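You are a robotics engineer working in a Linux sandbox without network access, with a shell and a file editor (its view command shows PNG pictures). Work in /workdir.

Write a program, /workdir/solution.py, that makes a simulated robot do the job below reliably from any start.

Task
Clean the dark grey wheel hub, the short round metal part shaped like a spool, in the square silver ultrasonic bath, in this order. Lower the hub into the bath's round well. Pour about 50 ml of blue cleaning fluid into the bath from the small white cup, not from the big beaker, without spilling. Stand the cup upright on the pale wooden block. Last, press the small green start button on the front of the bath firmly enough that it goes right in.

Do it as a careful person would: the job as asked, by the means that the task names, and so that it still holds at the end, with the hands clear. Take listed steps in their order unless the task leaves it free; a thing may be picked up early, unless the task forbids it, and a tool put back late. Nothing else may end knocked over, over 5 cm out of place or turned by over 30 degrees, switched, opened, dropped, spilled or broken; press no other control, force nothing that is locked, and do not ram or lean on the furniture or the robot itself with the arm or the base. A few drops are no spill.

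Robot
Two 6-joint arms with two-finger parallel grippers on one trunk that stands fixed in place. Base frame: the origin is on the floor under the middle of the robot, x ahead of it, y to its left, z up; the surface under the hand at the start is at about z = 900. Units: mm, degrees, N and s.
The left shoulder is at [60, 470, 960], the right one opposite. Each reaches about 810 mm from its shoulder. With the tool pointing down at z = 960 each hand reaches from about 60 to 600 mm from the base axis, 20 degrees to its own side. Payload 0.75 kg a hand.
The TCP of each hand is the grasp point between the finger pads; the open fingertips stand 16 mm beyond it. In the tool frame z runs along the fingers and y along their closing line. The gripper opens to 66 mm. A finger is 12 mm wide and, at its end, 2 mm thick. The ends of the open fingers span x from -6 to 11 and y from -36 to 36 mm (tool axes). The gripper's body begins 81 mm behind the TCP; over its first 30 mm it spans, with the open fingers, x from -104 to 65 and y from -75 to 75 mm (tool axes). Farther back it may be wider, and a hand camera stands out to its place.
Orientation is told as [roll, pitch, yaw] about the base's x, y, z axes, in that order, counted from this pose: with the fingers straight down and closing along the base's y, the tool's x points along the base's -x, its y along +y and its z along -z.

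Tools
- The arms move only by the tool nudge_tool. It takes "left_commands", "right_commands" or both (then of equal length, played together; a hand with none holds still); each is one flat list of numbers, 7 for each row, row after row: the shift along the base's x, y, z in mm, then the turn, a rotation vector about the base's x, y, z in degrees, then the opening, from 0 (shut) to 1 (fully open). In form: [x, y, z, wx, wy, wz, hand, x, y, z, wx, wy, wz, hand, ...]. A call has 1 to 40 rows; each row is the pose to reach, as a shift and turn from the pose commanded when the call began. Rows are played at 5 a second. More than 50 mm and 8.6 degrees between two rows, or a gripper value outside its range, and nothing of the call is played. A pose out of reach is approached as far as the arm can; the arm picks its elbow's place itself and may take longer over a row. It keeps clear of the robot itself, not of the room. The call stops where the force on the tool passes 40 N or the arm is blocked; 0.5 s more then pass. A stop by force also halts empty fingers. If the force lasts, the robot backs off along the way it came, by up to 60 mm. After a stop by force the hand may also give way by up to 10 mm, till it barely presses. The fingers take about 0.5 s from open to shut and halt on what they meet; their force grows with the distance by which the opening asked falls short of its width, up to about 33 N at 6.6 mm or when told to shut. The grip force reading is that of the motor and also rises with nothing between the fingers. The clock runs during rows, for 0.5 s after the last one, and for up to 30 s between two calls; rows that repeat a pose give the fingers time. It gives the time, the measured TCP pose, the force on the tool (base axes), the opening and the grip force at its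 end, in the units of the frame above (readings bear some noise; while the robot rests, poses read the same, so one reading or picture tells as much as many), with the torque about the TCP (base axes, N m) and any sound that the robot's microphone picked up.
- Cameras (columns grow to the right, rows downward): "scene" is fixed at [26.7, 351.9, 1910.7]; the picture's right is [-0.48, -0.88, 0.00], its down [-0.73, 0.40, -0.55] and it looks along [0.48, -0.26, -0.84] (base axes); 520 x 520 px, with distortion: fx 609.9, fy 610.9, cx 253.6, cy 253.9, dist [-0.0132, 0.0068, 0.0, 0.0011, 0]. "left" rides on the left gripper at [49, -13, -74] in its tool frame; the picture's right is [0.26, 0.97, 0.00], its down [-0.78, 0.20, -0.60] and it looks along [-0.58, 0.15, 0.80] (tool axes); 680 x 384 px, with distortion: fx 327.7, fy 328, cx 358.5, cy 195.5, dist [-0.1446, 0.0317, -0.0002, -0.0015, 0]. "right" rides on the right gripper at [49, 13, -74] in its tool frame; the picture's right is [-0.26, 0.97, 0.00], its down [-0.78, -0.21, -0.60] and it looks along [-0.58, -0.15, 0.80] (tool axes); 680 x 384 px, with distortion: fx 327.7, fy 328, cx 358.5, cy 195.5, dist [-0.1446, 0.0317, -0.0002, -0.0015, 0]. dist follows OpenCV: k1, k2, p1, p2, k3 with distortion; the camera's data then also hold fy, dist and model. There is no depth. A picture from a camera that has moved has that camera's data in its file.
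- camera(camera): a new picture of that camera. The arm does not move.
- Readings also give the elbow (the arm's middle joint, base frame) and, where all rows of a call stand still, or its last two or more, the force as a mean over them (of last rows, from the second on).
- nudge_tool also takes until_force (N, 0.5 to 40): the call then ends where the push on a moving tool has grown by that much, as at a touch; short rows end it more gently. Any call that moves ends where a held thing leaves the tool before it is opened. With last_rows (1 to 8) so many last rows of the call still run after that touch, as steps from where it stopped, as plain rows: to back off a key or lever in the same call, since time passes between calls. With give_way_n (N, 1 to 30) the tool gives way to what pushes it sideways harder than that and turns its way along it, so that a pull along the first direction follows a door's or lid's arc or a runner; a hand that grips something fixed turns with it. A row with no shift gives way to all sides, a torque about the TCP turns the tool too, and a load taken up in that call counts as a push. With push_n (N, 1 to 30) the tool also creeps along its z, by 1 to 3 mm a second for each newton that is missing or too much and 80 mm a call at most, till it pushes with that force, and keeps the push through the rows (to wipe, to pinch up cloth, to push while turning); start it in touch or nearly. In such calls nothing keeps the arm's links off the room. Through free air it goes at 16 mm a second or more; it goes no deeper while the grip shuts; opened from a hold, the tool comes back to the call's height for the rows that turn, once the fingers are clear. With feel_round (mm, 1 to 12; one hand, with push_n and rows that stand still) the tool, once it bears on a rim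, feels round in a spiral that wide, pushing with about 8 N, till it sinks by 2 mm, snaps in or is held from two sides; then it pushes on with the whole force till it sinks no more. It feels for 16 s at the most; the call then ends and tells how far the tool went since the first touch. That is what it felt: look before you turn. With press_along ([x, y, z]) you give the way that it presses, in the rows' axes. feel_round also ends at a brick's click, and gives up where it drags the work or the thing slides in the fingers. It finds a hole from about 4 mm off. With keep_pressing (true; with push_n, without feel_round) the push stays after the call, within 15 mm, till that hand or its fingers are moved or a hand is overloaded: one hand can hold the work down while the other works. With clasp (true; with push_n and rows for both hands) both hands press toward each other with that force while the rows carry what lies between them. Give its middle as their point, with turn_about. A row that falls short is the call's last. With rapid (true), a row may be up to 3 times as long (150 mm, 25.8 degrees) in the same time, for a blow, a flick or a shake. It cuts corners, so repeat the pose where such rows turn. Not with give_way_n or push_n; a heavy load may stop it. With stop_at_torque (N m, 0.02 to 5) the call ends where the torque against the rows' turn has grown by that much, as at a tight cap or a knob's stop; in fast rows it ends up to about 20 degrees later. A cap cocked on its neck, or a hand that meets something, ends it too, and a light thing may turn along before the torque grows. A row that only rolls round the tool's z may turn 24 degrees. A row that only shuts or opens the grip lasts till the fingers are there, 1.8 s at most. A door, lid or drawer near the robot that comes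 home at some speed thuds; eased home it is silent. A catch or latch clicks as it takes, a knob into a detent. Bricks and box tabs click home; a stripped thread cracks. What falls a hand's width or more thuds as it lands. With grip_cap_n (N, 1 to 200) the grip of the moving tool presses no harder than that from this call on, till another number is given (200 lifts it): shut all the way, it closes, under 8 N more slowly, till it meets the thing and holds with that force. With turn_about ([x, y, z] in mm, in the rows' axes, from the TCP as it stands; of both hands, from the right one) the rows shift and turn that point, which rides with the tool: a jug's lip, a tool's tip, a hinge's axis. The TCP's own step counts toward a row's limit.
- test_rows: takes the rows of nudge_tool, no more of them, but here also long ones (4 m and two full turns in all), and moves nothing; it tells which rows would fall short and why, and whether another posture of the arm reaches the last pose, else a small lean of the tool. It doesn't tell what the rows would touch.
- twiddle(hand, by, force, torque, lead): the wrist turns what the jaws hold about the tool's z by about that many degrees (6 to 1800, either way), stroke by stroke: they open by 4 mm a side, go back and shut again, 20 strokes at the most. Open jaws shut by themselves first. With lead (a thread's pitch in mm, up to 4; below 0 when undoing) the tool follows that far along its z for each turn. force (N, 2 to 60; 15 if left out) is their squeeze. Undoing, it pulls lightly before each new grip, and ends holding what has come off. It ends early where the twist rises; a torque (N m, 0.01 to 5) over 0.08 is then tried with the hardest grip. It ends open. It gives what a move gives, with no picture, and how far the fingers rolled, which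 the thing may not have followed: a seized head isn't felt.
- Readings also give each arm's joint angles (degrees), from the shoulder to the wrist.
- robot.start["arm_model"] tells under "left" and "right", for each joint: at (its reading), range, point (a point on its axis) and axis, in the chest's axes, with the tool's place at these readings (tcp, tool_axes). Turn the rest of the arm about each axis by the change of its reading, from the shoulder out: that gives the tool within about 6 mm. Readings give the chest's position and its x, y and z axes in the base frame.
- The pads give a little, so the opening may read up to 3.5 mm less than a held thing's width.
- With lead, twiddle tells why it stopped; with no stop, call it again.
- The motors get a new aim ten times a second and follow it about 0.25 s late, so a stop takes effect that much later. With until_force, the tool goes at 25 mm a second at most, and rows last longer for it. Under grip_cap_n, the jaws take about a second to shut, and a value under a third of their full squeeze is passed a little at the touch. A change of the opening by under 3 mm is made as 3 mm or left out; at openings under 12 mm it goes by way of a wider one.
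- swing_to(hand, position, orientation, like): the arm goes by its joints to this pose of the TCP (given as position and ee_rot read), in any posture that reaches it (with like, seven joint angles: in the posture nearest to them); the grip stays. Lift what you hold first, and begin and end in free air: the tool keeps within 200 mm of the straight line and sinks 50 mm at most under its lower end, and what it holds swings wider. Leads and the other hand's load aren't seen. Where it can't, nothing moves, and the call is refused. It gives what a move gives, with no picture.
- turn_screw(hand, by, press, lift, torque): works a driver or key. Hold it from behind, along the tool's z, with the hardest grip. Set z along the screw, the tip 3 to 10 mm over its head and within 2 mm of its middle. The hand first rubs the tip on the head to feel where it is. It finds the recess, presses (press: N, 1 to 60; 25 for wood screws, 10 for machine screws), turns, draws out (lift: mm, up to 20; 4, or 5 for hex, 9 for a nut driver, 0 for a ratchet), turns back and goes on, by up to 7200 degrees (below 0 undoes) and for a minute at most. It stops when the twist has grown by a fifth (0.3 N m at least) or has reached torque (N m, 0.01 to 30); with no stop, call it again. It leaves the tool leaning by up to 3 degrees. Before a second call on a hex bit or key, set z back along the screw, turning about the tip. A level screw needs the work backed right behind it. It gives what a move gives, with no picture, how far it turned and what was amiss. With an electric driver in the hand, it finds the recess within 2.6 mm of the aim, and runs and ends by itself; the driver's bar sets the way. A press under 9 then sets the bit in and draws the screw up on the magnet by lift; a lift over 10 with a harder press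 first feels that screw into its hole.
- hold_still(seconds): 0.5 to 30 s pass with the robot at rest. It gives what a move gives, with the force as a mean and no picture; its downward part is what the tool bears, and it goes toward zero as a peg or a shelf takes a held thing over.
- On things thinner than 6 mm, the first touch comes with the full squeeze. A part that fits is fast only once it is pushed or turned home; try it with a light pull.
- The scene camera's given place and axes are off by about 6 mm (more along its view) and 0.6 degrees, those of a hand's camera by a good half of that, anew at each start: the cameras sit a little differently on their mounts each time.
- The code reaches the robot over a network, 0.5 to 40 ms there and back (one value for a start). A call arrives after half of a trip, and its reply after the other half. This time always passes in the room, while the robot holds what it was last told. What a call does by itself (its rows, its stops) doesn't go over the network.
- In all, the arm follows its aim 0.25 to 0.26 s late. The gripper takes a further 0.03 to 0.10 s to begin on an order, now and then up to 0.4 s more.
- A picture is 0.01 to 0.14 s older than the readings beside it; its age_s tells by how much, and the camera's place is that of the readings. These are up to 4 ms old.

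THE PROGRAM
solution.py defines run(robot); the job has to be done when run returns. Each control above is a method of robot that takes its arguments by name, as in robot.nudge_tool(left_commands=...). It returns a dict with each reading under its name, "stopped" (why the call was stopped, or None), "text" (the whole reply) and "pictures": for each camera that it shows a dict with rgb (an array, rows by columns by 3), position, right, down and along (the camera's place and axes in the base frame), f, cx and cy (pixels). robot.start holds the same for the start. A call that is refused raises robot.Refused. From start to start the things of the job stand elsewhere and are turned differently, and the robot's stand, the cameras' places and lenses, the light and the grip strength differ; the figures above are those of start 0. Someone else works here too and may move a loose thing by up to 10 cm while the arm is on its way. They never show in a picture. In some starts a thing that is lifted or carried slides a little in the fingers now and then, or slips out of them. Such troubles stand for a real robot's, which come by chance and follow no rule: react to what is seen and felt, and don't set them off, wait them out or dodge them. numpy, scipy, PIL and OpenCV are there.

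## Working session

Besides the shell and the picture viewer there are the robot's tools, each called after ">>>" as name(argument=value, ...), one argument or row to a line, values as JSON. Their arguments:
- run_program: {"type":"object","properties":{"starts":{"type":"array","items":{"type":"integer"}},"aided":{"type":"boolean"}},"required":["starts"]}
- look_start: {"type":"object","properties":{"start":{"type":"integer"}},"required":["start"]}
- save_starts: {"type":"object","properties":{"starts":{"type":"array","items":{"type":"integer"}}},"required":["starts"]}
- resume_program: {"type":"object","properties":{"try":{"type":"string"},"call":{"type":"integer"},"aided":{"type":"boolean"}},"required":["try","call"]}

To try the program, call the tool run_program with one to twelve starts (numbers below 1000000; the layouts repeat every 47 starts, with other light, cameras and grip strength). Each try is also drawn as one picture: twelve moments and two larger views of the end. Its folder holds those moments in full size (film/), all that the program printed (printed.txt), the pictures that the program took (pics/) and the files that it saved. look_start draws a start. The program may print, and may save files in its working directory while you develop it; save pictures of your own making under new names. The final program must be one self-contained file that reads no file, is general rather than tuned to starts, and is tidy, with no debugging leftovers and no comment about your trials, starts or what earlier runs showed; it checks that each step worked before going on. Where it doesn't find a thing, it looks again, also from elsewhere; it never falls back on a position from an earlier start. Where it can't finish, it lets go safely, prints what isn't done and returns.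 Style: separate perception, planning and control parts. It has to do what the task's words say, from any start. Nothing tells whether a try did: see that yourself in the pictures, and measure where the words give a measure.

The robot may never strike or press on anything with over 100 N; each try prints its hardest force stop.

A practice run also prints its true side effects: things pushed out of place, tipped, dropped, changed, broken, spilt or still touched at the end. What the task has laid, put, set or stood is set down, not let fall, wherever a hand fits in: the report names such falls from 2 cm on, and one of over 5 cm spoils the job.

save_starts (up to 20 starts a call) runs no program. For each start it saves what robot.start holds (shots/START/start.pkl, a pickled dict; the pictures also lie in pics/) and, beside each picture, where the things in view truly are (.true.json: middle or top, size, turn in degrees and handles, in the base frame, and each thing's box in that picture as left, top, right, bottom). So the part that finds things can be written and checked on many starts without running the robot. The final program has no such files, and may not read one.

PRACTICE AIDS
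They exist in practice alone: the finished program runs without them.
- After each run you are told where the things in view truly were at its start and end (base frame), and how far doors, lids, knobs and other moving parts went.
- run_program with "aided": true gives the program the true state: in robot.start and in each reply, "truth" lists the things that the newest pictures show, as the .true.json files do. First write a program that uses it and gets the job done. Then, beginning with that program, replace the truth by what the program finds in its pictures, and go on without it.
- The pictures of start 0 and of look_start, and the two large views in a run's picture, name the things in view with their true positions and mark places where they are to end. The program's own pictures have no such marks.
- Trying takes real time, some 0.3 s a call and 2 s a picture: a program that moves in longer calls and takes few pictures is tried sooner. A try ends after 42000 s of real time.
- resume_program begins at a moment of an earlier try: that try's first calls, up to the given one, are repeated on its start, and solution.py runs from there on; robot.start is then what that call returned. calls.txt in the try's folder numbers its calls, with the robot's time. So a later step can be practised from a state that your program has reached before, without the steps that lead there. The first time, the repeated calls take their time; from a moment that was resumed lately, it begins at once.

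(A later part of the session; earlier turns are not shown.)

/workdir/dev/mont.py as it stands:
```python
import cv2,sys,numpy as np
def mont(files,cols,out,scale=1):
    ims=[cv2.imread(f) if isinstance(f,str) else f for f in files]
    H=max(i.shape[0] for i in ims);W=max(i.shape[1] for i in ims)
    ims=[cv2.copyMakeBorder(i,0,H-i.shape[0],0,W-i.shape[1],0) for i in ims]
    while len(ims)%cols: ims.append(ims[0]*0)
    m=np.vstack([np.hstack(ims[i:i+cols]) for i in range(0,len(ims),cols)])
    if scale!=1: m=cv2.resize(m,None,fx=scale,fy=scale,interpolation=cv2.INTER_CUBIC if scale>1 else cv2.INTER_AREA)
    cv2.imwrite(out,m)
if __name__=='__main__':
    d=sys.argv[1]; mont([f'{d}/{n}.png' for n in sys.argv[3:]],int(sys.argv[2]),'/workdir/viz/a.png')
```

```bash
cd /workdir && cat src/e_job.py; cat dev/build.py dev/dry.py; ls dev runs
```

```text
# ----------------------------------------------------------------------------
# Control: looking
# ----------------------------------------------------------------------------

LOOSE_AREA, BATH_AREA = ((170.0, -330.0), (660.0, 620.0)), ((450.0, -150.0), (830.0, 550.0))
WATCH_SPREAD = (50, 50, 3, 1, 1, 20)


def area_of(shape):
    return BATH_AREA if shape is BATH else LOOSE_AREA


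class HandCamera:
    def __init__(self, robot, arm, things):
        self.robot, self.arm, self.things = robot, arm, things
        view = View(robot.start["pictures"][arm.side])
        self.mount = true_mount(view, arm.tool, arm.width) or arm.tool.inverse() @ view.pose

    def view(self):
        reply, tool = self.robot.camera(camera=self.arm.side), self.arm.tool
        view = View(reply["pictures"][self.arm.side])
        view.pose = tool @ self.mount
        hide_fingers(view, tool, self.arm.width)
        dev_pic(self.arm, self.arm.side, reply, view, "")  # DEV
        return view


class Eyes(HandCamera):
    """The working hand's camera; each look at a standing thing also corrects the arm's readings."""

    def __init__(self, robot, arm, things):
        super().__init__(robot, arm, things)
        self.offsets = {}

    def look(self, shape, view=None, around=130.0, height=BENCH_Z):
        """Finds a standing thing near where it was last seen; tells whether it is there."""
        view, believed = view or self.view(), self.things[shape].upright(shape.pivot)
        sighting = locate(view, shape, believed.shifted(UP * (height - believed.at[2])), around, HAND_SPREAD)
        dev_fit(shape, sighting)  # DEV
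        if sighting.support < SEEN or sighting.in_view < 0.25:
            return False
        if shape is CUP:
            sighting = standing_cup(view, sighting, HAND_SPREAD)[0]
        calibration, seen = self.arm.calibration, self.arm.tool.inverse() @ sighting.pose
        noise = np.hypot([0.6, 0.6, 1.0 + length(seen.at) / 60], sighting.doubt[[4, 3, 2]])
        calibration.learn(self.arm.q, seen, height, noise)
        pose = self.arm.tool @ seen
        self.things[shape] = pose.upright(shape.pivot) if pose.lean > 2.0 else pose
        self.offsets[shape] = calibration.offsets
        print("     offsets", calibration.offsets.round(1), "now", pose.at.round(1), round(pose.lean, 1), "doubt", sighting.doubt.round(1))  # DEV
        return True

    def recall(self, shape):
        """Goes back to the corrections that held where this thing was last looked at."""
        self.arm.calibration.offsets = self.offsets[shape]

    def held(self, shape, grip, view):
        """The tool in the frame of the thing that it holds; the former grip if the picture is unclear."""
        sighting = locate_held(view, shape, self.arm.tool, grip)
        dev_fit(shape, sighting, "held")  # DEV
        return sighting.pose.inverse() @ self.arm.tool if sighting.support > SEEN else grip


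class Watch(HandCamera):
    """The idle hand's camera, which stands still and tells whether things have been moved."""

    def __init__(self, robot, arm, things):
        super().__init__(robot, arm, things)
        self.noted = {}

    def park(self, point):
        self.arm.swing(self.arm.kinematics.inverse(plan_watch(self.arm.kinematics, self.mount, point)))
        self.noted = {}

    def note(self, shape):
        """Keeps where this camera is as judged by a thing that the working hand has just looked at."""
        view, believed = self.view(), self.things[shape].upright(shape.pivot)
        yaws = [bearing_of(believed.axes[:, 0]) + turned for turned in (-5, 0, 5)]
        sighting = locate(view, shape, believed, 70.0, (50, 50, 20, 3, 3, 6), yaws)
        dev_fit(shape, sighting, "note")  # DEV
        self.noted.pop(shape, None)
        if sighting.support > SEEN:
            self.noted[shape] = believed @ sighting.pose.inverse() @ view.pose, sighting.support

    def view_by(self, shape, hidden):
        view = self.view()
        view.pose = self.noted[shape][0]
        for points in hidden:
            view.hide(points)
        dev_pose(view)  # DEV
        return view

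    def moved(self, shape, hidden):
        """Tells whether a noted thing now stands elsewhere, and takes up its new place."""
        if shape not in self.noted:
            return False
        view, believed, support = self.view_by(shape, hidden), self.things[shape].upright(shape.pivot), self.noted[shape][1]
        sighting = refine(view, shape, believed, WATCH_SPREAD, 4)
        dev_fit(shape, sighting, "check")  # DEV
        if sighting.support < 0.85 * support:
            found = search(view, shape, believed.at[:2] - 120, believed.at[:2] + 120, [BENCH_Z], WATCH_SPREAD)
            dev_fit(shape, found, "search")  # DEV
            if found.support > max(sighting.support + 0.1, SEEN) and found.in_view > 0.3:
                sighting = found
        if sighting.support < SEEN or length((sighting.pose.at - believed.at)[:2]) < 6:
            return False
        self.things[shape] = standing(*sighting.pose.at[:2], believed.at[2], bearing_of(sighting.pose.axes[:, 0]))
        return True

    def sees_cup_on_block(self):
        if BLOCK not in self.noted:
            return False
        sighting = refine(self.view_by(BLOCK, []), CUP, self.things[CUP].upright(), (15, 15, 3, 2, 2, 1), 8)
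        dev_fit(CUP, sighting, "stands")  # DEV
        return sighting.support > SEEN and on_block(self.things[BLOCK], sighting.pose)


def on_block(block, cup):
    x, y, z = block.upright(BLOCK.pivot).local(cup.at)
    return cup.lean < 8 and abs(z - BLOCK_HEIGHT) < 12 and np.all(np.abs([x, y]) < BLOCK_HALF - 12)


# ----------------------------------------------------------------------------
# Control: the steps of the job
# ----------------------------------------------------------------------------

DOSE, DOSE_SHORTFALL = 50.0, 12.0
POUR_LAG = 5.5  # ml that a brisk pour leaves in the cup beyond what it keeps at rest
POUR_RATE, POUR_MARGIN = 35.0, 16.0
BRISK = 3.0
HUB_FORCE, CUP_FORCE = 200.0, 15.0
DOWNWARD_VIEWS, ROLLED_VIEWS = (5, 15, -5, 25, 35), (45, 55, 65, 75, 35)


def required(plan, what):
    if plan is None:
        raise Setback("there is no way to " + what)
    return plan


class Job:
    def __init__(self, robot):
        self.robot, self.things = robot, {}
        self.arm = Arm(robot, "left")
        self.kinematics = self.arm.kinematics
        self.eyes, self.watch = Eyes(robot, self.arm, self.things), Watch(robot, Arm(robot, "right"), self.things)
        self.side = 1  # to which side of the arm's plane the hand swings when it holds the cup
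        self.held = self.grip = self.taken_at = None
        self.full = self.volume = self.stand = None
        self.heading = None

    # Finding things

    def survey(self, shapes):
        """Finds things roughly with the scene camera, with the arm out of its sight lines."""
        aside = self.kinematics.swung(self.arm.home, 45.0)
        if self.things:
            self.arm.travel(aside, HUB_TRAVEL_Z)
        else:
            self.arm.swing(self.kinematics.inverse(aside))
        reply = self.robot.camera(camera="scene")
        view = View(reply["pictures"]["scene"])
        dev_pic(self.arm, "scene", reply, view, "")  # DEV
        for shape in shapes:
            sighting = search(view, shape, *area_of(shape), [BENCH_Z], SCENE_SPREAD)
            dev_fit(shape, sighting)  # DEV
            self.things.pop(shape, None)
            if sighting.support > SEEN - 0.05:
                self.things[shape] = sighting.pose

    def sweep(self, shape):
        """Seeks a thing all over the bench with the hand's camera."""
        (low, high), sightings = np.array(area_of(shape)), []
        for share in (0.75, 0.5, 0.25):
            point = np.array([(low[0] + high[0]) / 2, low[1] + share * (high[1] - low[1]), BENCH_Z])
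            pose = plan_view(self.kinematics, self.eyes.mount, self.things, point, 380, DOWNWARD_VIEWS)
            if pose:
                self.arm.travel(pose, HUB_TRAVEL_Z)
                sightings.append(search(self.eyes.view(), shape, np.maximum(point[:2] - 260, low),
                                        np.minimum(point[:2] + 260, high), BENCH_Z + np.array([0, -18, 18]), HAND_SPREAD))
                dev_fit(shape, sightings[-1], "sweep")  # DEV
        if sightings and best_seen(sightings).support > SEEN:
            self.things[shape] = best_seen(sightings).pose

    def visit(self, shape, distance, side=0, height=BENCH_Z):
        """Looks at a thing from close by; tells whether it is there."""
        point, mount = self.things[shape].place(shape.pivot * 0.7), self.eyes.mount
        pose = (side and plan_view(self.kinematics, mount, self.things, point, distance, ROLLED_VIEWS, side)
                or plan_view(self.kinematics, mount, self.things, point, distance, DOWNWARD_VIEWS))
        if pose:
            self.arm.travel(pose, TRAVEL_Z)
        return bool(pose) and self.eyes.look(shape, height=height)

    def find(self, shape, distance, side=0):
        """Visits a thing; if it is not where it was, seeks it from above and then all over the bench."""
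        for seek in (None, lambda: self.survey([shape]), lambda: self.sweep(shape)):
            if seek:
                seek()
            if shape in self.things and self.visit(shape, distance, side):
                return
        raise Setback("the %s is nowhere to be seen" % shape.name)

    def confirm(self, shape):
        """Looks at the thing that the hand is closing in on; it must not have gone from its place."""
        former = self.things[shape]
        if not self.eyes.look(shape, around=20.0) or length((self.things[shape].at - former.at)[:2]) > 12:
            raise Setback("the %s is no longer where it was" % shape.name)

    def in_the_way(self):
        """What the working hand and its load hide from the watching camera."""
        tool = self.arm.tool
        return [hand_points(tool, self.arm.width), (tool @ self.grip.inverse()).place(CUP_BODY if self.held is CUP else HUB_BODY)]

    # Taking and letting go

    def take(self, shape, force, width):
        """Shuts the fingers on a thing and lifts it."""
        arm = self.arm
        arm.grip(force)
        print("width", arm.width, arm.reply["left_grasp_force"])  # DEV
        if abs(arm.width - width) > 5:
            raise Setback("the fingers have missed the " + shape.name)
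        self.held, self.taken_at = shape, arm.tool
        self.grip = self.things.pop(shape).inverse() @ arm.tool
        arm.move(arm.tool.shifted(30 * UP), pace=0.6)
        self.check_grip()

    def check_grip(self):
        if self.arm.width < 20:
            raise Setback("the %s has slipped out" % self.held.name)
        view = self.eyes.view()
        self.grip = self.eyes.held(self.held, self.grip, view)
        print("     grip", self.grip.at.round(1), "tilt %.1f" % (180 - self.grip.lean), "width", self.arm.width, "t", self.arm.reply["t"])  # DEV
        return view

    def release(self, opening):
        """The motion that lets go of the thing where it stands."""
        self.things[self.held], self.held = self.arm.tool @ self.grip.inverse(), None
        return Motion(self.arm).relax().fingers(opening, 1)

    def let_go(self):
        """Sets down what the hand still holds where it was taken from, and draws the hand back."""
        arm = self.arm
        if self.held and arm.width > 20:
            self.eyes.recall(self.held)
            arm.travel(self.taken_at.shifted(25 * UP), HUB_TRAVEL_Z, within=3.0)
            arm.lower(self.taken_at, (5, 11, 17))
            arm.perform(self.release(FULL_OPENING), free=False)
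        self.held = None
        motion = Motion(arm).fingers(FULL_OPENING, 1)
        arm.perform(motion.through(withdrawn(self.kinematics, arm.tool)) if arm.tool.at[2] < TRAVEL_Z else motion)

    # The steps

    def look_round(self):
        self.survey([BATH, HUB, CUP, BLOCK, BEAKER])
        self.find(BATH, 400)
        self.watch.park(self.things[BATH].at)

    def take_hub(self, tilt):
        arm, things = self.arm, self.things
        self.find(HUB, 220)
        grip = hub_grip(required(plan_hub_grip(self.kinematics, things, tilt), "reach the hub"), tilt)
        arm.move(backed(on(things[HUB], grip), 45, 15), within=3.0)
        self.confirm(HUB)
        arm.opening = HUB_OPENING
        for _ in range(3):
            arm.move(backed(on(things[HUB], grip), 0, 15), within=1.0)
            self.confirm(HUB)
            if length((arm.tool.at - on(things[HUB], grip).at)[:2]) < 1.5:
                break
        arm.move(backed(on(things[HUB], grip), 0, 6), within=1.0)
        arm.move(backed(on(things[HUB], grip), 0, -2.5), free=False)
        self.confirm(HUB)
        print("  off", (arm.tool.at - on(things[HUB], grip).at).round(1))  # DEV
        self.take(HUB, HUB_FORCE, 2 * BEARING_RADIUS - 1)

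    def way_into_well(self, grip):
        return required(plan_well(self.kinematics, self.things[BATH], grip, self.side)[1], "reach into the well")

    def lower_hub(self):
        arm, things = self.arm, self.things
        if CUP in things:
            self.side = (plan_cup_grip(self.kinematics, things) or (0, 1))[1]
        tilt = required(plan_hub_tilt(self.kinematics, things[BATH], self.side), "reach into the well")
        over = self.way_into_well(hub_grip(0, tilt))[0]
        arm.travel(over.shifted(25 * UP - 110 * self.kinematics.outward(over.at)), HUB_TRAVEL_Z)
        if not self.eyes.look(BATH):
            self.find(BATH, 400)
        self.watch.note(BATH)
        self.take_hub(tilt)
        self.eyes.recall(BATH)
        for _ in range(3):
            arm.travel(self.way_into_well(self.grip)[0], HUB_TRAVEL_Z, pace=1.6)
            self.check_grip()
            if not self.watch.moved(BATH, self.in_the_way()):
                break
        way = self.way_into_well(self.grip)
        arm.move(*way[1:-1], pace=0.8, slack=20.0)
        borne = arm.lower(way[-1], (5, 11, 17))
        print("borne", borne, (arm.tool.at - way[-1].at).round(1))  # DEV
        self.check_grip()
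        arm.perform(self.release(HUB_OPENING + 4), free=False)
        arm.move(*way[-2::-1], pace=0.8, slack=20.0)
        arm.opening = FULL_OPENING
        if not any(self.visit(HUB, distance, side, BENCH_Z + WELL_FLOOR_Z) for distance, side in ((240, self.side), (260, 0))):
            raise Setback("the hub is not to be seen in the well")

    def take_cup(self):
        arm, things = self.arm, self.things
        self.find(BLOCK, 220, self.side)
        self.watch.note(BLOCK)
        self.find(BATH, 260, self.side)
        self.watch.note(BATH)
        self.find(CUP, 200, self.side)
        heading, self.side = required(plan_cup_grip(self.kinematics, things, (self.side, -self.side)), "reach the cup")
        grip = cup_grip(heading)
        required(plan_stand(self.kinematics, things, grip, self.side), "reach the block")
        arm.travel(backed(on(things[CUP], grip), 20, 70), TRAVEL_Z, within=3.0)
        self.confirm(CUP)
        for back in (65, 30, 0):
            arm.move(backed(on(things[CUP], grip), back), within=1.2, pace=0.5)
            self.confirm(CUP)
            print("  off", (backed(on(things[CUP], grip), back).local(arm.tool.at)).round(1))  # DEV
        self.take(CUP, CUP_FORCE, 2 * CUP_FOOT_RADIUS + 2)

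    def gauge(self):
        """Measures the fluid in the held cup, and sharpens the grip by its level."""
        view = self.check_grip()
        sighting, fluid = standing_cup(view, Sighting(self.arm.tool @ self.grip.inverse()), HELD_SPREAD)
        self.grip, self.volume = sighting.pose.inverse() @ self.arm.tool, required(fluid, "see the fluid").volume
        print("  fluid", round(fluid.volume, 1), round(fluid.tilt, 1), round(fluid.misfit, 3))  # DEV

    def aim_pour(self, dose):
        """Brings the cup over the well and tips it till the fluid nears its lip; gives the pour and its tilts."""
        arm, kinematics = self.arm, self.kinematics
        self.eyes.recall(BATH)
        for _ in range(3):
            first, last = tilt_keeping(self.volume), tilt_keeping(self.volume - dose - POUR_LAG)
            tilts = [first - POUR_MARGIN, first - 3, (first + last) / 2, last + 1]
            pour = required(plan_pour(kinematics, self.things, self.grip, self.side, tilts), "pour into the well")
            arm.travel(before_pour(kinematics, pour), TRAVEL_Z, pace=0.9)
            self.gauge()
            slid = length(self.grip.at - pour.grip.at) + abs(self.grip.lean - pour.grip.lean)
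            if not self.watch.moved(BATH, self.in_the_way()) and slid < 5:
                break
        self.full = self.full or self.volume
        pour, start = replace(pour, grip=self.grip), tilt_keeping(self.volume) - POUR_MARGIN
        arm.move(pour.tool(start), within=3.0, pace=0.5)
        return pour, start, tilt_keeping(self.volume - dose - POUR_LAG)

    def plan_ending(self):
        """Plans beforehand what follows the pour, so that the filled bath is started without delay."""
        self.watch.moved(BLOCK, [])
        self.stand = required(plan_stand(self.kinematics, self.things, self.grip, self.side), "reach the block")
        others = {**self.things, CUP: standing(*self.stand[0])}
        self.heading = required(plan_press(self.kinematics, others), "reach the button")

    def pour(self):
        arm, kinematics = self.arm, self.kinematics
        self.take_cup()
        self.gauge()
        dev_checkpoint(self, "pour")  # DEV
        self.dose()

    def dose(self):
        arm, kinematics = self.arm, self.kinematics
        for _ in range(3):
            pour, start, last = self.aim_pour(DOSE - (self.full - self.volume if self.full else 0.0))
            self.plan_ending()
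            over = stand_poses(kinematics, self.grip, *self.stand)[0]
            say("POUR t", arm.reply["t"], "V %.1f start %.1f last %.1f" % (self.volume, start, last))  # DEV
            last = dev_last(start, last)  # DEV
            motion, way = Motion(arm).relax().roll(pour.tool(last), POUR_RATE).hold(3), route(kinematics, pour.tool(start), over, TRAVEL_Z)
            motion.through(way[0], pace=BRISK, slack=TRAVEL_SLACK)
            self.eyes.recall(BLOCK)
            if not arm.perform(motion.through(*way[1:], pace=BRISK, slack=TRAVEL_SLACK)):
                arm.travel(over, TRAVEL_Z)
            view = self.check_grip()
            cup = arm.tool @ self.grip.inverse()
            fluid = required(measure_fluid(view, cup, cup.axes[2], 3.0), "see the fluid")
            self.volume = fluid.volume
            say("LEFT %.1f poured %.1f" % (fluid.volume, self.full - fluid.volume), round(fluid.tilt, 1), round(fluid.misfit, 3), "t", arm.reply["t"])  # DEV
            if DEV_DRY: return  # DEV
            if self.full - self.volume > DOSE - DOSE_SHORTFALL or self.volume < 5:
                return
        raise Setback("too little has been poured")

    def stand_cup(self):
        arm, kinematics = self.arm, self.kinematics
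        if not self.held:
            self.take_cup()
            self.stand = None
        for _ in range(3):
            poses = self.stand and stand_poses(kinematics, self.grip, *self.stand)
            if not self.watch.moved(BLOCK, self.in_the_way()) and poses:
                break
            self.plan_ending()
            self.eyes.recall(BLOCK)
            poses = stand_poses(kinematics, self.grip, *self.stand)
            arm.travel(poses[0], TRAVEL_Z)
            self.check_grip()
        borne = arm.lower(poses[1], (5, 12, 19), pace=1.0)
        print("borne", borne, (arm.tool.at - poses[1].at).round(1), arm.reply["t"])  # DEV
        if not borne:
            raise Setback("the block does not bear the cup")
        clear = withdrawn(self.kinematics, arm.tool)
        motion = self.release(FULL_OPENING).through(clear, pace=1.5, slack=30.0)
        self.eyes.recall(BATH)
        ready = before_button(self.things[BATH].upright(), self.heading)
        if not arm.perform(motion.through(*route(kinematics, motion.tool, ready, TRAVEL_Z - 30), pace=BRISK, slack=TRAVEL_SLACK)):
            arm.move(clear)
        if not self.watch.sees_cup_on_block() and not (self.visit(CUP, 220, 0, BENCH_Z + BLOCK_HEIGHT)
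                                                       and on_block(self.things[BLOCK], self.things[CUP])):
            raise Setback("the cup is not seen standing on the block")

    def press_button(self):
        arm, things = self.arm, self.things
        for _ in range(3):
            ready = before_button(things[BATH].upright(), self.heading)
            if length(arm.tool.at - ready.at) > 25:
                arm.travel(ready, TRAVEL_Z)
            if not self.eyes.look(BATH, around=20.0):
                self.find(BATH, 400)
                self.heading = required(plan_press(self.kinematics, things), "reach the button")
            elif length(arm.tool.at - before_button(things[BATH], self.heading).at) < 30:
                break
        else:
            raise Setback("the button is not to be seen")
        bath, arm.sounds = things[BATH], []
        motion = Motion(arm).fingers(0.0).through(press_pose(bath, self.heading, -14.0), pace=1.0)
        for depth in (7.0, 11.0, 15.0, 19.0):
            arm.perform(motion.through(press_pose(bath, self.heading, depth), pace=0.6), free=False, grip_cap_n=200.0)
            say("PRESS", depth, bath.local(arm.tool.at).round(1) - bath.local(press_pose(bath, self.heading).at).round(1), arm.sounds, arm.reply["left_force"], "t", arm.reply["t"])  # DEV
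            motion = Motion(arm)
            if any("click" in sound for sound in arm.sounds):
                break
        arm.perform(motion.through(press_pose(bath, self.heading, depth + 2.5)).through(before_button(bath, self.heading), pace=1.5))
        if not any("click" in sound for sound in arm.sounds):
            raise Setback("the button has not clicked")

    def attempt(self, step, tries):
        """Tries a step till it works; after a setback the hand lets go and draws back."""
        for _ in range(tries):
            try:
                step()
                return True
            except Setback as setback:
                print("Setback:", setback)
                say("SETBACK", self.arm.reply["t"], setback)  # DEV
                try:
                    self.let_go()
                except Setback as second:
                    print("Setback:", second)
                    say("SETBACK2", self.arm.reply["t"], second)  # DEV
        return False


def run(robot):
    job = Job(robot)
    steps = [("find the bath", job.look_round, 2), ("lower the hub into the well", job.lower_hub, 5),
             ("pour the fluid", job.pour, 4), ("stand the cup on the block", job.stand_cup, 2),
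             ("press the start button", job.press_button, 3)]
    for done, (_, step, tries) in enumerate(steps):
        if not job.attempt(step, tries):
            print("Not done:", "; ".join(name for name, _, _ in steps[done:]))
            say("NOT DONE", steps[done][0])  # DEV
            return
    print("The hub is in the bath, the fluid poured, the cup on the block and the bath started.")
    say("DONE t", job.arm.reply["t"])  # DEV
import sys,glob,base64,pickle
# usage: build.py [final] [extra.py ...] [ckpt.pkl]
args=sys.argv[1:]; final='final' in args
parts=[open(f).read() for f in sorted(glob.glob('/workdir/src/*.py'))]
if final:
    text='\n\n'.join(parts); text=''.join(l for l in text.splitlines(True) if '# DEV' not in l)
else:
    text='\n\n'.join(parts+[open('/workdir/dev/devlib.py').read()]+[open(a).read() for a in args if a.endswith('.py')])
    ck=[a for a in args if a.endswith('.pkl')]
    if ck:
        b=open(ck[0],'rb').read(); print('call',pickle.loads(b)['calls'])
        text+='\ndef run(robot):\n    resumed(dev_restore(robot,%r))\n'%base64.b64encode(b).decode()
    text+='''
_run = run
def run(robot):
    try: _run(Counted(robot))
    finally: dev_dump()
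'''
open('/workdir/solution.py','w').write(text)
compile(text,'solution.py','exec')
DEV_DRY = True
dev:
base.py
build.py
cal_bath.py
dbg.py
devlib.py
dry.py
e1.py
e2.py
e3.py
force.py
fric.py
held.py
kin.py
m1.py
m2.py
m3.py
m4.py
m5.py
mk.sh
mont.py
mv.py
mvs.py
scn.py
show.py
t2.py
t3.py
t_plan.py
t_scene.py
vis.py
x_calm.py
x_hub.py
x_pour.py
x_press.py
x_stop.py
x_watch.py
zoom.py

runs:
003_start0
004_start0
005_start0
006_start0
007_start0
008_start0
009_start0
010_start0
010_start1
010_start2
010_start3
011_start1
011_start2
012_start2
013_start2
014_start0
014_start2
015_start1
015_start2
016_start1
016_start4
016_start5
016_start6
016_start7
```

```bash
cd /workdir && cat dev/devlib.py dev/t_plan.py dev/dbg.py dev/show.py dev/mvs.py; nproc; free -g
```

```text
import pickle
np.set_printoptions(linewidth=220, suppress=True)
DEVLOG = []
NAMES={'hub':'wheel hub with a proud bearing','cup':'degreaser cup','beaker':'beaker of cleaning fluid','block':'pine offcut','bath':'ultrasonic bath'}
def dev_move(arm, part):
    r = arm.reply
    DEVLOG.append(dict(kind='move', side=arm.side, cmd=np.array(part), q=arm.q, sag=arm.sag.copy(), friction=arm.friction.copy(), offsets=arm.calibration.offsets.copy(), opening=arm.opening,
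                       reply={k: v for k, v in r.items() if k not in ('pictures', 'text', 'truth', 'arm_model')}))
    odd = {k: v for k, v in r.items() if 'reach' in k or 'sound' in k or (k == 'stopped' and v)}
    if odd: print('  !!', r['t'], odd)
def dev_err(arm, goal, n):
    t = arm.tool
    DEVLOG.append(dict(kind='err', n=n, dp=t.at - goal.at, dr=turn_vector(t.axes @ goal.axes.T), at=goal.at))
    if DEV_VERBOSE: print('   mv%d' % n, goal.at.round(0), 'err', (t.at - goal.at).round(1), turn_vector(t.axes @ goal.axes.T).round(1), 'lead', (arm.command - arm.q).round(1), 'F', arm.reply.get(arm.side + '_mean force'), 'w', arm.width)
def dev_pic(arm, camera, reply, view, tag):
    pic = dict(reply['pictures'][camera]); pic['rgb'] = cv2.imencode('.png', np.asarray(pic['rgb'], np.uint8))[1]
    DEVLOG.append(dict(kind='pic', camera=camera, pic=pic, q=arm.q, offsets=arm.calibration.offsets.copy(), width=arm.width, t=arm.reply['t'], tag=tag,
                       pose=(view.pose.at, view.pose.axes), tool=(arm.tool.at, arm.tool.axes), truth=reply.get('truth'), fits=[]))
def dev_fit(shape, sighting, note=''):
    pics = [e for e in DEVLOG if e['kind'] == 'pic']; e = pics[-1]
    e['fits'].append((shape.name, sighting.pose.at, sighting.pose.axes, sighting.support, sighting.in_view, note))
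    T = {t['name']: t for t in e['truth'] or []}; t = T.get(NAMES[shape.name]); err = ''
    if t: err = 'true %s err %s' % (t['centre'], (sighting.pose.at - [*t['centre'][:2], t['foot_top_z'][0]]).round(0))
    print(' p%d %s %s %s at %s lean %.1f sup %.2f view %.2f %s' % (len(pics) - 1, e['camera'], shape.name, note, sighting.pose.at.round(1), sighting.pose.lean, sighting.support, sighting.in_view, err))
def dev_dump():
    pickle.dump(DEVLOG, open('log.pkl', 'wb'))
DEV_VERBOSE = False
class Counted:
    def __init__(s, robot): s._r = robot; s.calls = 0
    def __getattr__(s, name):
        a = getattr(s._r, name)
        if name in ('start', 'Refused'): return a
        def call(*x, **k):
            s.calls += 1
            return a(*x, **k)
        return call
def dev_plain(v):
    if isinstance(v, Pose): return ('__pose', v.at, v.axes)
    return v
def dev_checkpoint(job, name):
    def arm(a): return dict(vars={k: v for k, v in vars(a).items() if k not in ('robot', 'kinematics', 'calibration', 'reply')}, kin=vars(a.kinematics), cal={k: v for k, v in vars(a.calibration).items() if k != 'kinematics'}, reply={k: v for k, v in a.reply.items() if k not in ('pictures', 'truth')})
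    def plain(d): return {k: dev_plain(v) for k, v in d.items() if isinstance(v, (Pose, int, float, bool, str, np.ndarray, np.generic, type(None)))}
    state = dict(arm=arm(job.arm), other=arm(job.other), eyes=plain(vars(job.eyes)), job=plain(vars(job)), things={s.name: dev_plain(p) for s, p in job.things.items()}, calls=job.arm.robot.calls)
    pickle.dump(state, open('ckpt_%s.pkl' % name, 'wb')); print('CHECKPOINT', name, 'call', job.arm.robot.calls, 't', job.arm.reply['t'])
def dev_restore(robot, blob):
    import base64
    st = pickle.loads(base64.b64decode(blob))
    def un(v): return Pose(v[1], v[2]) if isinstance(v, tuple) and v and v[0] == '__pose' else v
    def make(cls, d):
        o = cls.__new__(cls); vars(o).update({k: un(v) for k, v in d.items()}); return o
    def arm(d):
        k = make(Kinematics, d['kin']); return make(Arm, dict(d['vars'], robot=robot, kinematics=k, calibration=make(Calibration, dict(d['cal'], kinematics=k)), reply=d['reply']))
    a = arm(st['arm']); shapes = {s.name: s for s in (HUB, CUP, BEAKER, BLOCK, BATH)}; things = {shapes[n]: un(p) for n, p in st['things'].items()}
    eyes = make(Eyes, dict(st['eyes'], robot=robot, arm=a, things=things)); robot.calls = st['calls']
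    return make(Job, dict(st['job'], arm=a, other=arm(st['other']), kinematics=a.kinematics, eyes=eyes, things=things))
import builtins
DEV_OUT = open('out.txt', 'w')
def say(*a):
    builtins.print(*a); builtins.print(*a, file=DEV_OUT, flush=True)
def print(*a):
    builtins.print(*a, file=DEV_OUT, flush=True)
DEV_DRY = False
def dev_last(start, last): return start + 3 if DEV_DRY else last
def dev_pose(view): [e for e in DEVLOG if e['kind'] == 'pic'][-1]['pose'] = (view.pose.at, view.pose.axes)
def dev_checkpoint(job, name): print('CHECKPOINT', name, 'call', job.robot.calls, 't', job.arm.reply['t'])
exec(open('/workdir/dev/dbg.py').read())
class R:
    def __init__(s,st): s.start=st
for i in map(int,sys.argv[1:]):
    s0,th=layout(i); A=Arm(R(s0),'left'); K=A.kinematics; A.false_forces=[41]*9; t0=time.time(); th[BATH]=th[BATH].shifted(2.5*th[BATH].axes[:,0])
    side=plan_cup_grip(K,th)[1]
    tilt=plan_hub_tilt(K,th[BATH],side); g=hub_grip(0,tilt); val,way=plan_well(K,th[BATH],g,side); hub=way[-1]@g.inverse()
    th[HUB]=hub.upright(); del th[CUP]; g=cup_grip(0); o=f'{i:2d} side {side:2d} tilt {tilt}'
    V=60 if i%2 else 95; first,last=tilt_keeping(V),tilt_keeping(V-55.5)
    p=plan_pour(K,th,g,side,[first-16,first-3,(first+last)/2,last+1]); st=plan_stand(K,th,g,side)
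    if p is None or st is None: print(o,'pour',p is not None,'stand',st is not None); continue
    over,down=stand_poses(K,g,*st); th[CUP]=standing(*st[0]); h=plan_press(K,th); up=before_pour(K,p)
    def at(pose): A.q=A.command=K.inverse(pose)
    t1=time.time(); at(p.tool(first-16)); m=Motion(A).relax().roll(p.tool(last),35).hold(3); n0=len(m.rows)
    w=route(K,p.tool(first-16),over,1105); m.through(w[0],pace=3,slack=100).through(*w[1:],pace=3,slack=100); t2=time.time()
    def chk(m,body=None,skip=()):
        P=[K.forward(r[:6]) for r in m.rows]; c=min(clearance(arm_points(K,q,60),th,skip) for q in P)
        if body is not None: c=min(c,min(clearance((q@g.inverse()).place(body),th,skip) for q in P))
        return '%d rows c%.0f z%.0f s%.0f/%.0f'%(len(P),c,max(q.at[2] for q in P),max(length(a.at-b.at) for a,b in zip(P,P[1:])),max(length(turn_vector(a.axes@b.axes.T)) for a,b in zip(P,P[1:])))
    o+=f' | T{180-p.level.lean:.0f} b{K.bend(p.level):.0f} roll {n0} {chk(m,CUP_BODY,[CUP])}'; N1=len(m.rows)
    at(over); m=Motion(A).through(down.shifted(-5*UP),pace=1,slack=25); o+=f' | b{K.bend(down):.0f} ln{(down@g.inverse()).lean:.0f} {len(m.rows)}'; N1+=len(m.rows)
    at(down); t3=time.time(); m=Motion(A).relax().fingers(66,1).through(withdrawn(K,down),pace=1.5,slack=30); n0=len(m.rows); ready=before_button(th[BATH],h)
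    m.through(*route(K,m.tool,ready,1075),pace=3,slack=100); t4=time.time(); N1+=len(m.rows); m.rows=m.rows[n0:]
    o+=f' | {n0}+{chk(m)} h{h-bearing_of(th[BATH].axes[:,0]):.0f} q4 {K.inverse(ready)[4]:.0f} | {N1/5:.1f}s cpu {t2-t1:.2f} {t4-t3:.2f}'
    print(o,flush=True)
import sys,json,pickle,time,glob
sys.path.insert(0,'/workdir/dev')
from mont import mont
exec(''.join(open(f).read() for f in sorted(glob.glob('/workdir/src/*.py'))))
np.set_printoptions(linewidth=200,suppress=True)
N={'hub':'wheel hub with a proud bearing','cup':'degreaser cup','beaker':'beaker of cleaning fluid','block':'pine offcut','bath':'ultrasonic bath'}
SH={s.name:s for s in (HUB,CUP,BEAKER,BLOCK,BATH)}
def draw(v,outline_of,pose,size=380,crop=True,gamma=1,im=None):
    o=outline_of(pose.local(v.pose.at)); px,n=trace(v,pose,o); off,st=nearest_edges(v,px,n,o[:,6].astype(int),2); ok=(abs(off)<1)&(st>FAINT_EDGE); sh=v.shows(px)
    if im is None: im=(255*(v.rgb[...,::-1]/255)**gamma).astype('uint8')
    if crop and sh.any():
        c=(px[sh].max(0)+px[sh].min(0))/2; h=(px[sh].max(0)-px[sh].min(0)).max()*.65; s=size/2/h; M=np.array([[s,0,size/2-s*c[0]],[0,s,size/2-s*c[1]]])
        im=cv2.warpAffine(im,M,(size,size),flags=cv2.INTER_CUBIC); px=px@M[:,:2].T+M[:,2]
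    im=im.copy()
    for p,k,s in zip(px,ok,sh): cv2.circle(im,(int(p[0]*16),int(p[1]*16)),20,(255,128,0) if not s else (0,255,0) if k else (0,0,255),-1,cv2.LINE_AA,4)
    return im
def layout(i):
    s0=pickle.load(open(f'/workdir/shots/{i}/start.pkl','rb'))
    T={t['name']:t for c in('scene','left') for t in json.load(open(f'/workdir/shots/{i}/pics/000_{c}.true.json'))['things']}
    return s0,{sh:standing(*T[N[sh.name]]['centre'][:2],900,T[N[sh.name]]['yaw']+(90 if sh is BATH else 0)) for sh in (HUB,CUP,BEAKER,BLOCK,BATH)}
def rundir(run): return run if '/' in str(run) else sorted(glob.glob('/workdir/runs/%03d_start%s'%(int(str(run).split('.')[0]),str(run).split('.')[1] if '.' in str(run) else '*')))[0]
def load(run): return pickle.load(open(rundir(run)+'/log.pkl','rb'))
def pics(run): return [e for e in load(run) if e['kind']=='pic']
def view_of(e):
    p=dict(e['pic']); p['rgb']=cv2.imdecode(p['rgb'],1); v=View(p); v.pose=Pose(*e['pose'])
    if e['camera']!='scene': hide_fingers(v,Pose(*e['tool']),e['width'])
    return v
def sheet(ims,cols,out='/workdir/viz/a.png',scale=1):
    h=max(i.shape[0] for i in ims); w=max(i.shape[1] for i in ims); rows=-(-len(ims)//cols); S=np.zeros((rows*h,cols*w,3),np.uint8)
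    for k,i in enumerate(ims): S[k//cols*h:k//cols*h+i.shape[0],k%cols*w:k%cols*w+i.shape[1]]=i
    cv2.imwrite(out,cv2.resize(S,None,fx=scale,fy=scale,interpolation=cv2.INTER_AREA) if scale!=1 else S)
# show.py run cols scale idx...   (idx like 3 or run:3)
exec(open('/workdir/dev/dbg.py').read())
run=sys.argv[1]; ims=[]
for a in sys.argv[4:]:
    r,i=a.split(':') if ':' in a else (run,a)
    e=pics(r)[int(i)]; v=view_of(e); im=(255*(v.rgb[...,::-1]/255)**.8).astype('uint8')
    for name,at,axes,*_ in {f[0]:f for f in e['fits']}.values(): im=draw(v,SH[name].outline,Pose(at,axes),crop=False,im=im)
    if im.shape[0]>384: im=cv2.resize(im,(384,384),interpolation=cv2.INTER_AREA)
    im=np.ascontiguousarray(im); cv2.putText(im,a,(5,20),0,.7,(0,255,255),2); ims.append(im)
sheet(ims,int(sys.argv[2]),scale=float(sys.argv[3]))
# mvs.py run t0 t1
exec(open('/workdir/dev/dbg.py').read())
s0=pickle.load(open('/workdir/shots/0/start.pkl','rb')); K=Kinematics(s0,'left')
for e in load(sys.argv[1]):
    if e['kind']=='move' and e['side']=='left' and float(sys.argv[2])<=e['reply']['t']<=float(sys.argv[3]):
        r=e['reply']; T=K.forward(e['q']+e['offsets']); C=K.forward(e['cmd'][-1]+e['offsets'])
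        print(r['t'],len(e['cmd']),'at',T.at.round(0),'cmd-at',(C.at-T.at).round(0),'q',e['q'].round(0),'lead',(e['cmd'][-1]-e['q']).round(1),'F',r.get('left_force'),'w',r['left_width'],(r['stopped'] or '')[:22],r.get('heard') or '')
2
               total        used        free      shared  buff/cache   available
Mem:               3           0           3           0           0           3
Swap:              0           0           0
```

```bash
cd /workdir && python3 dev/build.py dev/dry.py && wc -l solution.py
```

```text
1878 solution.py
```

>>> run_program(
  starts=[1,2,3],
  aided=true,
)

```text
start 1: the program ran to its end; ended at 186 s after 117 calls; force stops 4, the hardest at 40 N; side effects: hub shell was dropped, not set down; picture: runs/017_start1/film.png
truly, at the start (base frame, mm): wheel hub with a proud bearing middle [276.0, 215.0, 922.0], turned 82.0 degrees; ultrasonic bath middle [581.0, 247.0, 970.0], turned -91.0 degrees; degreaser cup middle [373.0, 142.0, 935.0], turned -171.0 degrees; pine offcut middle [477.0, -117.0, 917.0], turned 79.0 degrees; ultrasonic bath start button middle [474.0, 183.0, 935.0], slid to -0.0 (shut 0.0, open 4.0); beaker of cleaning fluid middle [418.0, 380.0, 965.0], turned 90.0 degrees; tarnished brass strip middle [279.0, -465.0, 906.0], turned 90.0 degrees; red charger lead middle [401.0, 565.0, 908.0]; red charger clip middle [438.0, 610.0, 946.0], turned 90.0 degrees; oily rag middle [320.0, 294.0, 902.0], its own corners [[375.0, 267.0, 901.0], [373.0, 267.0, 903.0], [265.0, 269.0, 903.0], [266.0, 269.0, 901.0]], 72% lying open; hub bearing middle [276.0, 215.0, 950.0], slid to 0.0 (shut 0.0, open 9.0); rusty steel bar middle [338.0, -250.0, 906.0], turned -90.0 degrees; greasy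 sprocket middle [310.0, -700.0, 901.0], turned 90.0 degrees; car charger dial middle [597.0, 608.0, 975.0], turned to 0.0 degrees (shut 0.0, open 140.0); black charger lead middle [401.0, 735.0, 908.0]; bench polisher switch middle [565.0, -250.0, 934.0], turned to -14.0 degrees (shut -14.0, open 14.0)
truly, at the end (base frame, mm): wheel hub with a proud bearing middle [303.0, 158.0, 935.0], turned -98.0 degrees; ultrasonic bath middle [581.0, 247.0, 970.0], turned -91.0 degrees; degreaser cup middle [375.0, 142.0, 935.0], turned -172.0 degrees; pine offcut middle [477.0, -117.0, 917.0], turned 79.0 degrees; ultrasonic bath start button middle [474.0, 183.0, 935.0], slid to -0.0 (shut 0.0, open 4.0); oily rag middle [320.0, 294.0, 902.0], its own corners [[375.0, 267.0, 901.0], [373.0, 267.0, 903.0], [265.0, 269.0, 903.0], [266.0, 269.0, 901.0]], 72% lying open; hub bearing middle [295.0, 146.0, 912.0], slid to 0.2 (shut 0.0, open 9.0); beaker of cleaning fluid middle [418.0, 380.0, 965.0], turned 90.0 degrees; tarnished brass strip middle [279.0, -465.0, 906.0], turned 90.0 degrees; rusty steel bar middle [338.0, -250.0, 906.0], turned -90.0 degrees; bench polisher switch middle [565.0, -250.0, 934.0], turned to -14.0 degrees (shut -14.0, open 14.0); wire wheel and mop middle [638.0, -250.0, 1030.0], turned to 0.0 degrees (shut 0.0, open 360.0); red charger lead middle [401.0, 565.0, 908.0]; greasy sprocket middle [310.0, -700.0, 901.0], turned 90.0 degrees
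truly, parts that move: ultrasonic bath start button slides from 0 (shut) to 4 (open) mm: -0 at the start, -0 to -0 on the way, -0 at the end; hub bearing slides from 0 (shut) to 9 (open) mm: 0 at the start, 0 to 0.2 on the way, 0.2 at the end; car charger dial turns from 0 (shut) to 140 (open) degrees: 0 at the start, 0 to 0 on the way, 0 at the end; bench polisher switch turns from -14 (shut) to 14 (open) degrees: -14 at the start, -14 to -14 on the way, -14 at the end; wire wheel and mop turns from 0 (shut) to 360 (open) degrees: 0 at the start, 0 to 0 on the way, 0 at the end; bell strips drawer slides from 0 (shut) to 115 (open) mm: 0 at the start, 0 to 0 on the way, 0 at the end; earth strips drawer slides from 0 (shut) to 115 (open) mm: 0 at the start, 0 to 0 on the way, 0 at the end; earth relays drawer slides from 0 (shut) to 115 (open) mm: 0 at the start, 0 to 0 on the way, 0 at the end
SETBACK 50.6 the arm is blocked
SETBACK 91.3 stopped in row 8 (left hand): the held thing left the tool; the commanded pose is now the measured one
SETBACK 123.3 the hub is nowhere to be seen
SETBACK 150.3 the hub is nowhere to be seen
SETBACK 182.8 the hub is nowhere to be seen
NOT DONE lower the hub into the well

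start 2: the program ran to its end; ended at 141 s after 89 calls; force stops 0; side effects: none; picture: runs/017_start2/film.png
truly, at the start (base frame, mm): wheel hub with a proud bearing middle [304.0, 142.0, 922.0], turned -8.0 degrees; ultrasonic bath middle [670.0, 187.0, 970.0], turned -108.0 degrees; degreaser cup middle [496.0, -6.0, 935.0], turned 54.0 degrees; pine offcut middle [287.0, -102.0, 917.0], turned -165.0 degrees; ultrasonic bath start button middle [549.0, 157.0, 935.0], slid to -0.0 (shut 0.0, open 4.0); tarnished brass strip middle [279.0, -515.0, 906.0], turned 90.0 degrees; red charger clip middle [438.0, 560.0, 946.0], turned 90.0 degrees; beaker of cleaning fluid middle [418.0, 330.0, 965.0], turned 90.0 degrees; red charger lead middle [401.0, 515.0, 908.0]; black charger clip middle [438.0, 640.0, 946.0], turned 90.0 degrees; rusty steel bar middle [338.0, -300.0, 906.0], turned -90.0 degrees; oily rag middle [320.0, 244.0, 902.0], its own corners [[375.0, 217.0, 901.0], [373.0, 217.0, 903.0], [265.0, 219.0, 903.0], [266.0, 219.0, 901.0]], 72% lying open; black charger lead middle [401.0, 685.0, 908.0]; car charger dial middle [597.0, 558.0, 975.0], turned to 0.0 degrees (shut 0.0, open 140.0); greasy sprocket middle [310.0, -750.0, 901.0], turned 90.0 degrees; bench polisher switch middle [565.0, -300.0, 934.0], turned to -14.0 degrees (shut -14.0, open 14.0)
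truly, at the end (base frame, mm): wheel hub with a proud bearing middle [656.0, 152.0, 996.0], turned 29.0 degrees; ultrasonic bath middle [673.0, 186.0, 970.0], turned -107.0 degrees; degreaser cup middle [285.0, -103.0, 969.0], turned 33.0 degrees; pine offcut middle [287.0, -102.0, 917.0], turned -165.0 degrees; ultrasonic bath start button middle [552.0, 154.0, 935.0], slid to -0.0 (shut 0.0, open 4.0); hub bearing middle [656.0, 152.0, 1024.0], slid to 0.0 (shut 0.0, open 9.0); beaker of cleaning fluid middle [418.0, 330.0, 965.0], turned 90.0 degrees; oily rag middle [320.0, 244.0, 902.0], its own corners [[375.0, 217.0, 901.0], [373.0, 217.0, 903.0], [265.0, 219.0, 903.0], [266.0, 219.0, 901.0]], 72% lying open; rusty steel bar middle [338.0, -300.0, 906.0], turned -90.0 degrees; tarnished brass strip middle [279.0, -515.0, 906.0], turned 90.0 degrees; ultrasonic bath cord middle [819.0, 125.0, 938.0]; bench polisher switch middle [565.0, -300.0, 934.0], turned to -14.0 degrees (shut -14.0, open 14.0); wire wheel and mop middle [638.0, -300.0, 1030.0], turned to 0.0 degrees (shut 0.0, open 360.0); red charger lead middle [401.0, 515.0, 908.0]; ultrasonic bath plug middle [837.0, 100.0, 1080.0], turned -90.0 degrees; red charger clip middle [438.0, 560.0, 946.0], turned 90.0 degrees
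truly, parts that move: ultrasonic bath start button slides from 0 (shut) to 4 (open) mm: -0 at the start, -0 to 4 on the way, -0 at the end; car charger dial turns from 0 (shut) to 140 (open) degrees: 0 at the start, 0 to 0 on the way, 0 at the end; bench polisher switch turns from -14 (shut) to 14 (open) degrees: -14 at the start, -14 to -14 on the way, -14 at the end; wire wheel and mop turns from 0 (shut) to 360 (open) degrees: 0 at the start, 0 to 0 on the way, 0 at the end; hub bearing slides from 0 (shut) to 9 (open) mm: 0 at the start, 0 to 0 on the way, 0 at the end; bell strips drawer slides from 0 (shut) to 115 (open) mm: 0 at the start, 0 to 0 on the way, 0 at the end; trailer strips drawer slides from 0 (shut) to 115 (open) mm: 0 at the start, 0 to 0 on the way, 0 at the end; earth strips drawer slides from 0 (shut) to 115 (open) mm: 0 at the start, 0 to 0 on the way, 0 at the end
SETBACK 25.4 the hub is no longer where it was
POUR t 114.7 V 77.1 start 34.0 last 69.8
LEFT 69.9 poured 7.2 2.7 0.007 t 119.4
PRESS 7.0 [ 4.9 -7.  -2.2] ['click'] [-20.0, 11.6, 3.8] t 139.2
DONE t 140.7

start 3: the program ran to its end; ended at 156 s after 94 calls; force stops 0; side effects: none; picture: runs/017_start3/film.png
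truly, at the start (base frame, mm): wheel hub with a proud bearing middle [308.0, 50.0, 922.0], turned 142.0 degrees; ultrasonic bath middle [697.0, 195.0, 970.0], turned -95.0 degrees; degreaser cup middle [413.0, 79.0, 935.0], turned 157.0 degrees; pine offcut middle [369.0, -111.0, 917.0], turned -96.0 degrees; ultrasonic bath start button middle [585.0, 139.0, 935.0], slid to -0.0 (shut 0.0, open 4.0); tarnished brass strip middle [329.0, -515.0, 906.0], turned 90.0 degrees; red charger clip middle [488.0, 560.0, 946.0], turned 90.0 degrees; red charger lead middle [451.0, 515.0, 908.0]; beaker of cleaning fluid middle [468.0, 330.0, 965.0], turned 90.0 degrees; rusty steel bar middle [388.0, -300.0, 906.0], turned -90.0 degrees; black charger clip middle [488.0, 640.0, 946.0], turned 90.0 degrees; oily rag middle [370.0, 244.0, 902.0], its own corners [[425.0, 217.0, 901.0], [423.0, 217.0, 903.0], [315.0, 219.0, 903.0], [316.0, 219.0, 901.0]], 72% lying open; black charger lead middle [451.0, 685.0, 908.0]; greasy sprocket middle [360.0, -750.0, 901.0], turned 90.0 degrees; car charger dial middle [647.0, 558.0, 975.0], turned to 0.0 degrees (shut 0.0, open 140.0); bench polisher switch middle [615.0, -300.0, 934.0], turned to -14.0 degrees (shut -14.0, open 14.0)
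truly, at the end (base frame, mm): wheel hub with a proud bearing middle [705.0, 230.0, 996.0], turned 160.0 degrees; ultrasonic bath middle [698.0, 195.0, 970.0], turned -94.0 degrees; degreaser cup middle [363.0, -113.0, 969.0], turned 135.0 degrees; pine offcut middle [369.0, -111.0, 917.0], turned -96.0 degrees; ultrasonic bath start button middle [587.0, 139.0, 935.0], slid to -0.0 (shut 0.0, open 4.0); beaker of cleaning fluid middle [468.0, 330.0, 965.0], turned 90.0 degrees; oily rag middle [370.0, 244.0, 902.0], its own corners [[425.0, 217.0, 901.0], [423.0, 217.0, 903.0], [315.0, 219.0, 903.0], [316.0, 219.0, 901.0]], 72% lying open; hub bearing middle [705.0, 230.0, 1024.0], slid to 0.0 (shut 0.0, open 9.0); rusty steel bar middle [388.0, -300.0, 906.0], turned -90.0 degrees; tarnished brass strip middle [329.0, -515.0, 906.0], turned 90.0 degrees; ultrasonic bath cord middle [867.0, 140.0, 938.0]; ultrasonic bath plug middle [887.0, 100.0, 1080.0], turned -90.0 degrees; bench polisher switch middle [615.0, -300.0, 934.0], turned to -14.0 degrees (shut -14.0, open 14.0); red charger lead middle [451.0, 515.0, 908.0]; wire wheel and mop middle [688.0, -300.0, 1030.0], turned to 0.0 degrees (shut 0.0, open 360.0); red charger clip middle [488.0, 560.0, 946.0], turned 90.0 degrees
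truly, parts that move: ultrasonic bath start button slides from 0 (shut) to 4 (open) mm: -0 at the start, -0 to 4 on the way, -0 at the end; car charger dial turns from 0 (shut) to 140 (open) degrees: 0 at the start, 0 to 0 on the way, 0 at the end; bench polisher switch turns from -14 (shut) to 14 (open) degrees: -14 at the start, -14 to -14 on the way, -14 at the end; wire wheel and mop turns from 0 (shut) to 360 (open) degrees: 0 at the start, 0 to 0 on the way, 0 at the end; hub bearing slides from 0 (shut) to 9 (open) mm: 0 at the start, 0 to 0 on the way, 0 at the end; bell strips drawer slides from 0 (shut) to 115 (open) mm: 0 at the start, 0 to 0 on the way, 0 at the end; earth strips drawer slides from 0 (shut) to 115 (open) mm: 0 at the start, 0 to 0 on the way, 0 at the end; earth relays drawer slides from 0 (shut) to 115 (open) mm: 0 at the start, 0 to 0 on the way, 0 at the end
POUR t 139.0 V 73.4 start 35.2 last 71.6
LEFT 70.4 poured 3.0 3.3 0.0 t 143.3
PRESS 7.0 [ 3.2 -4.8 -5.8] ['click'] [-22.0, 13.8, 1.4] t 154.8
DONE t 156.3
```

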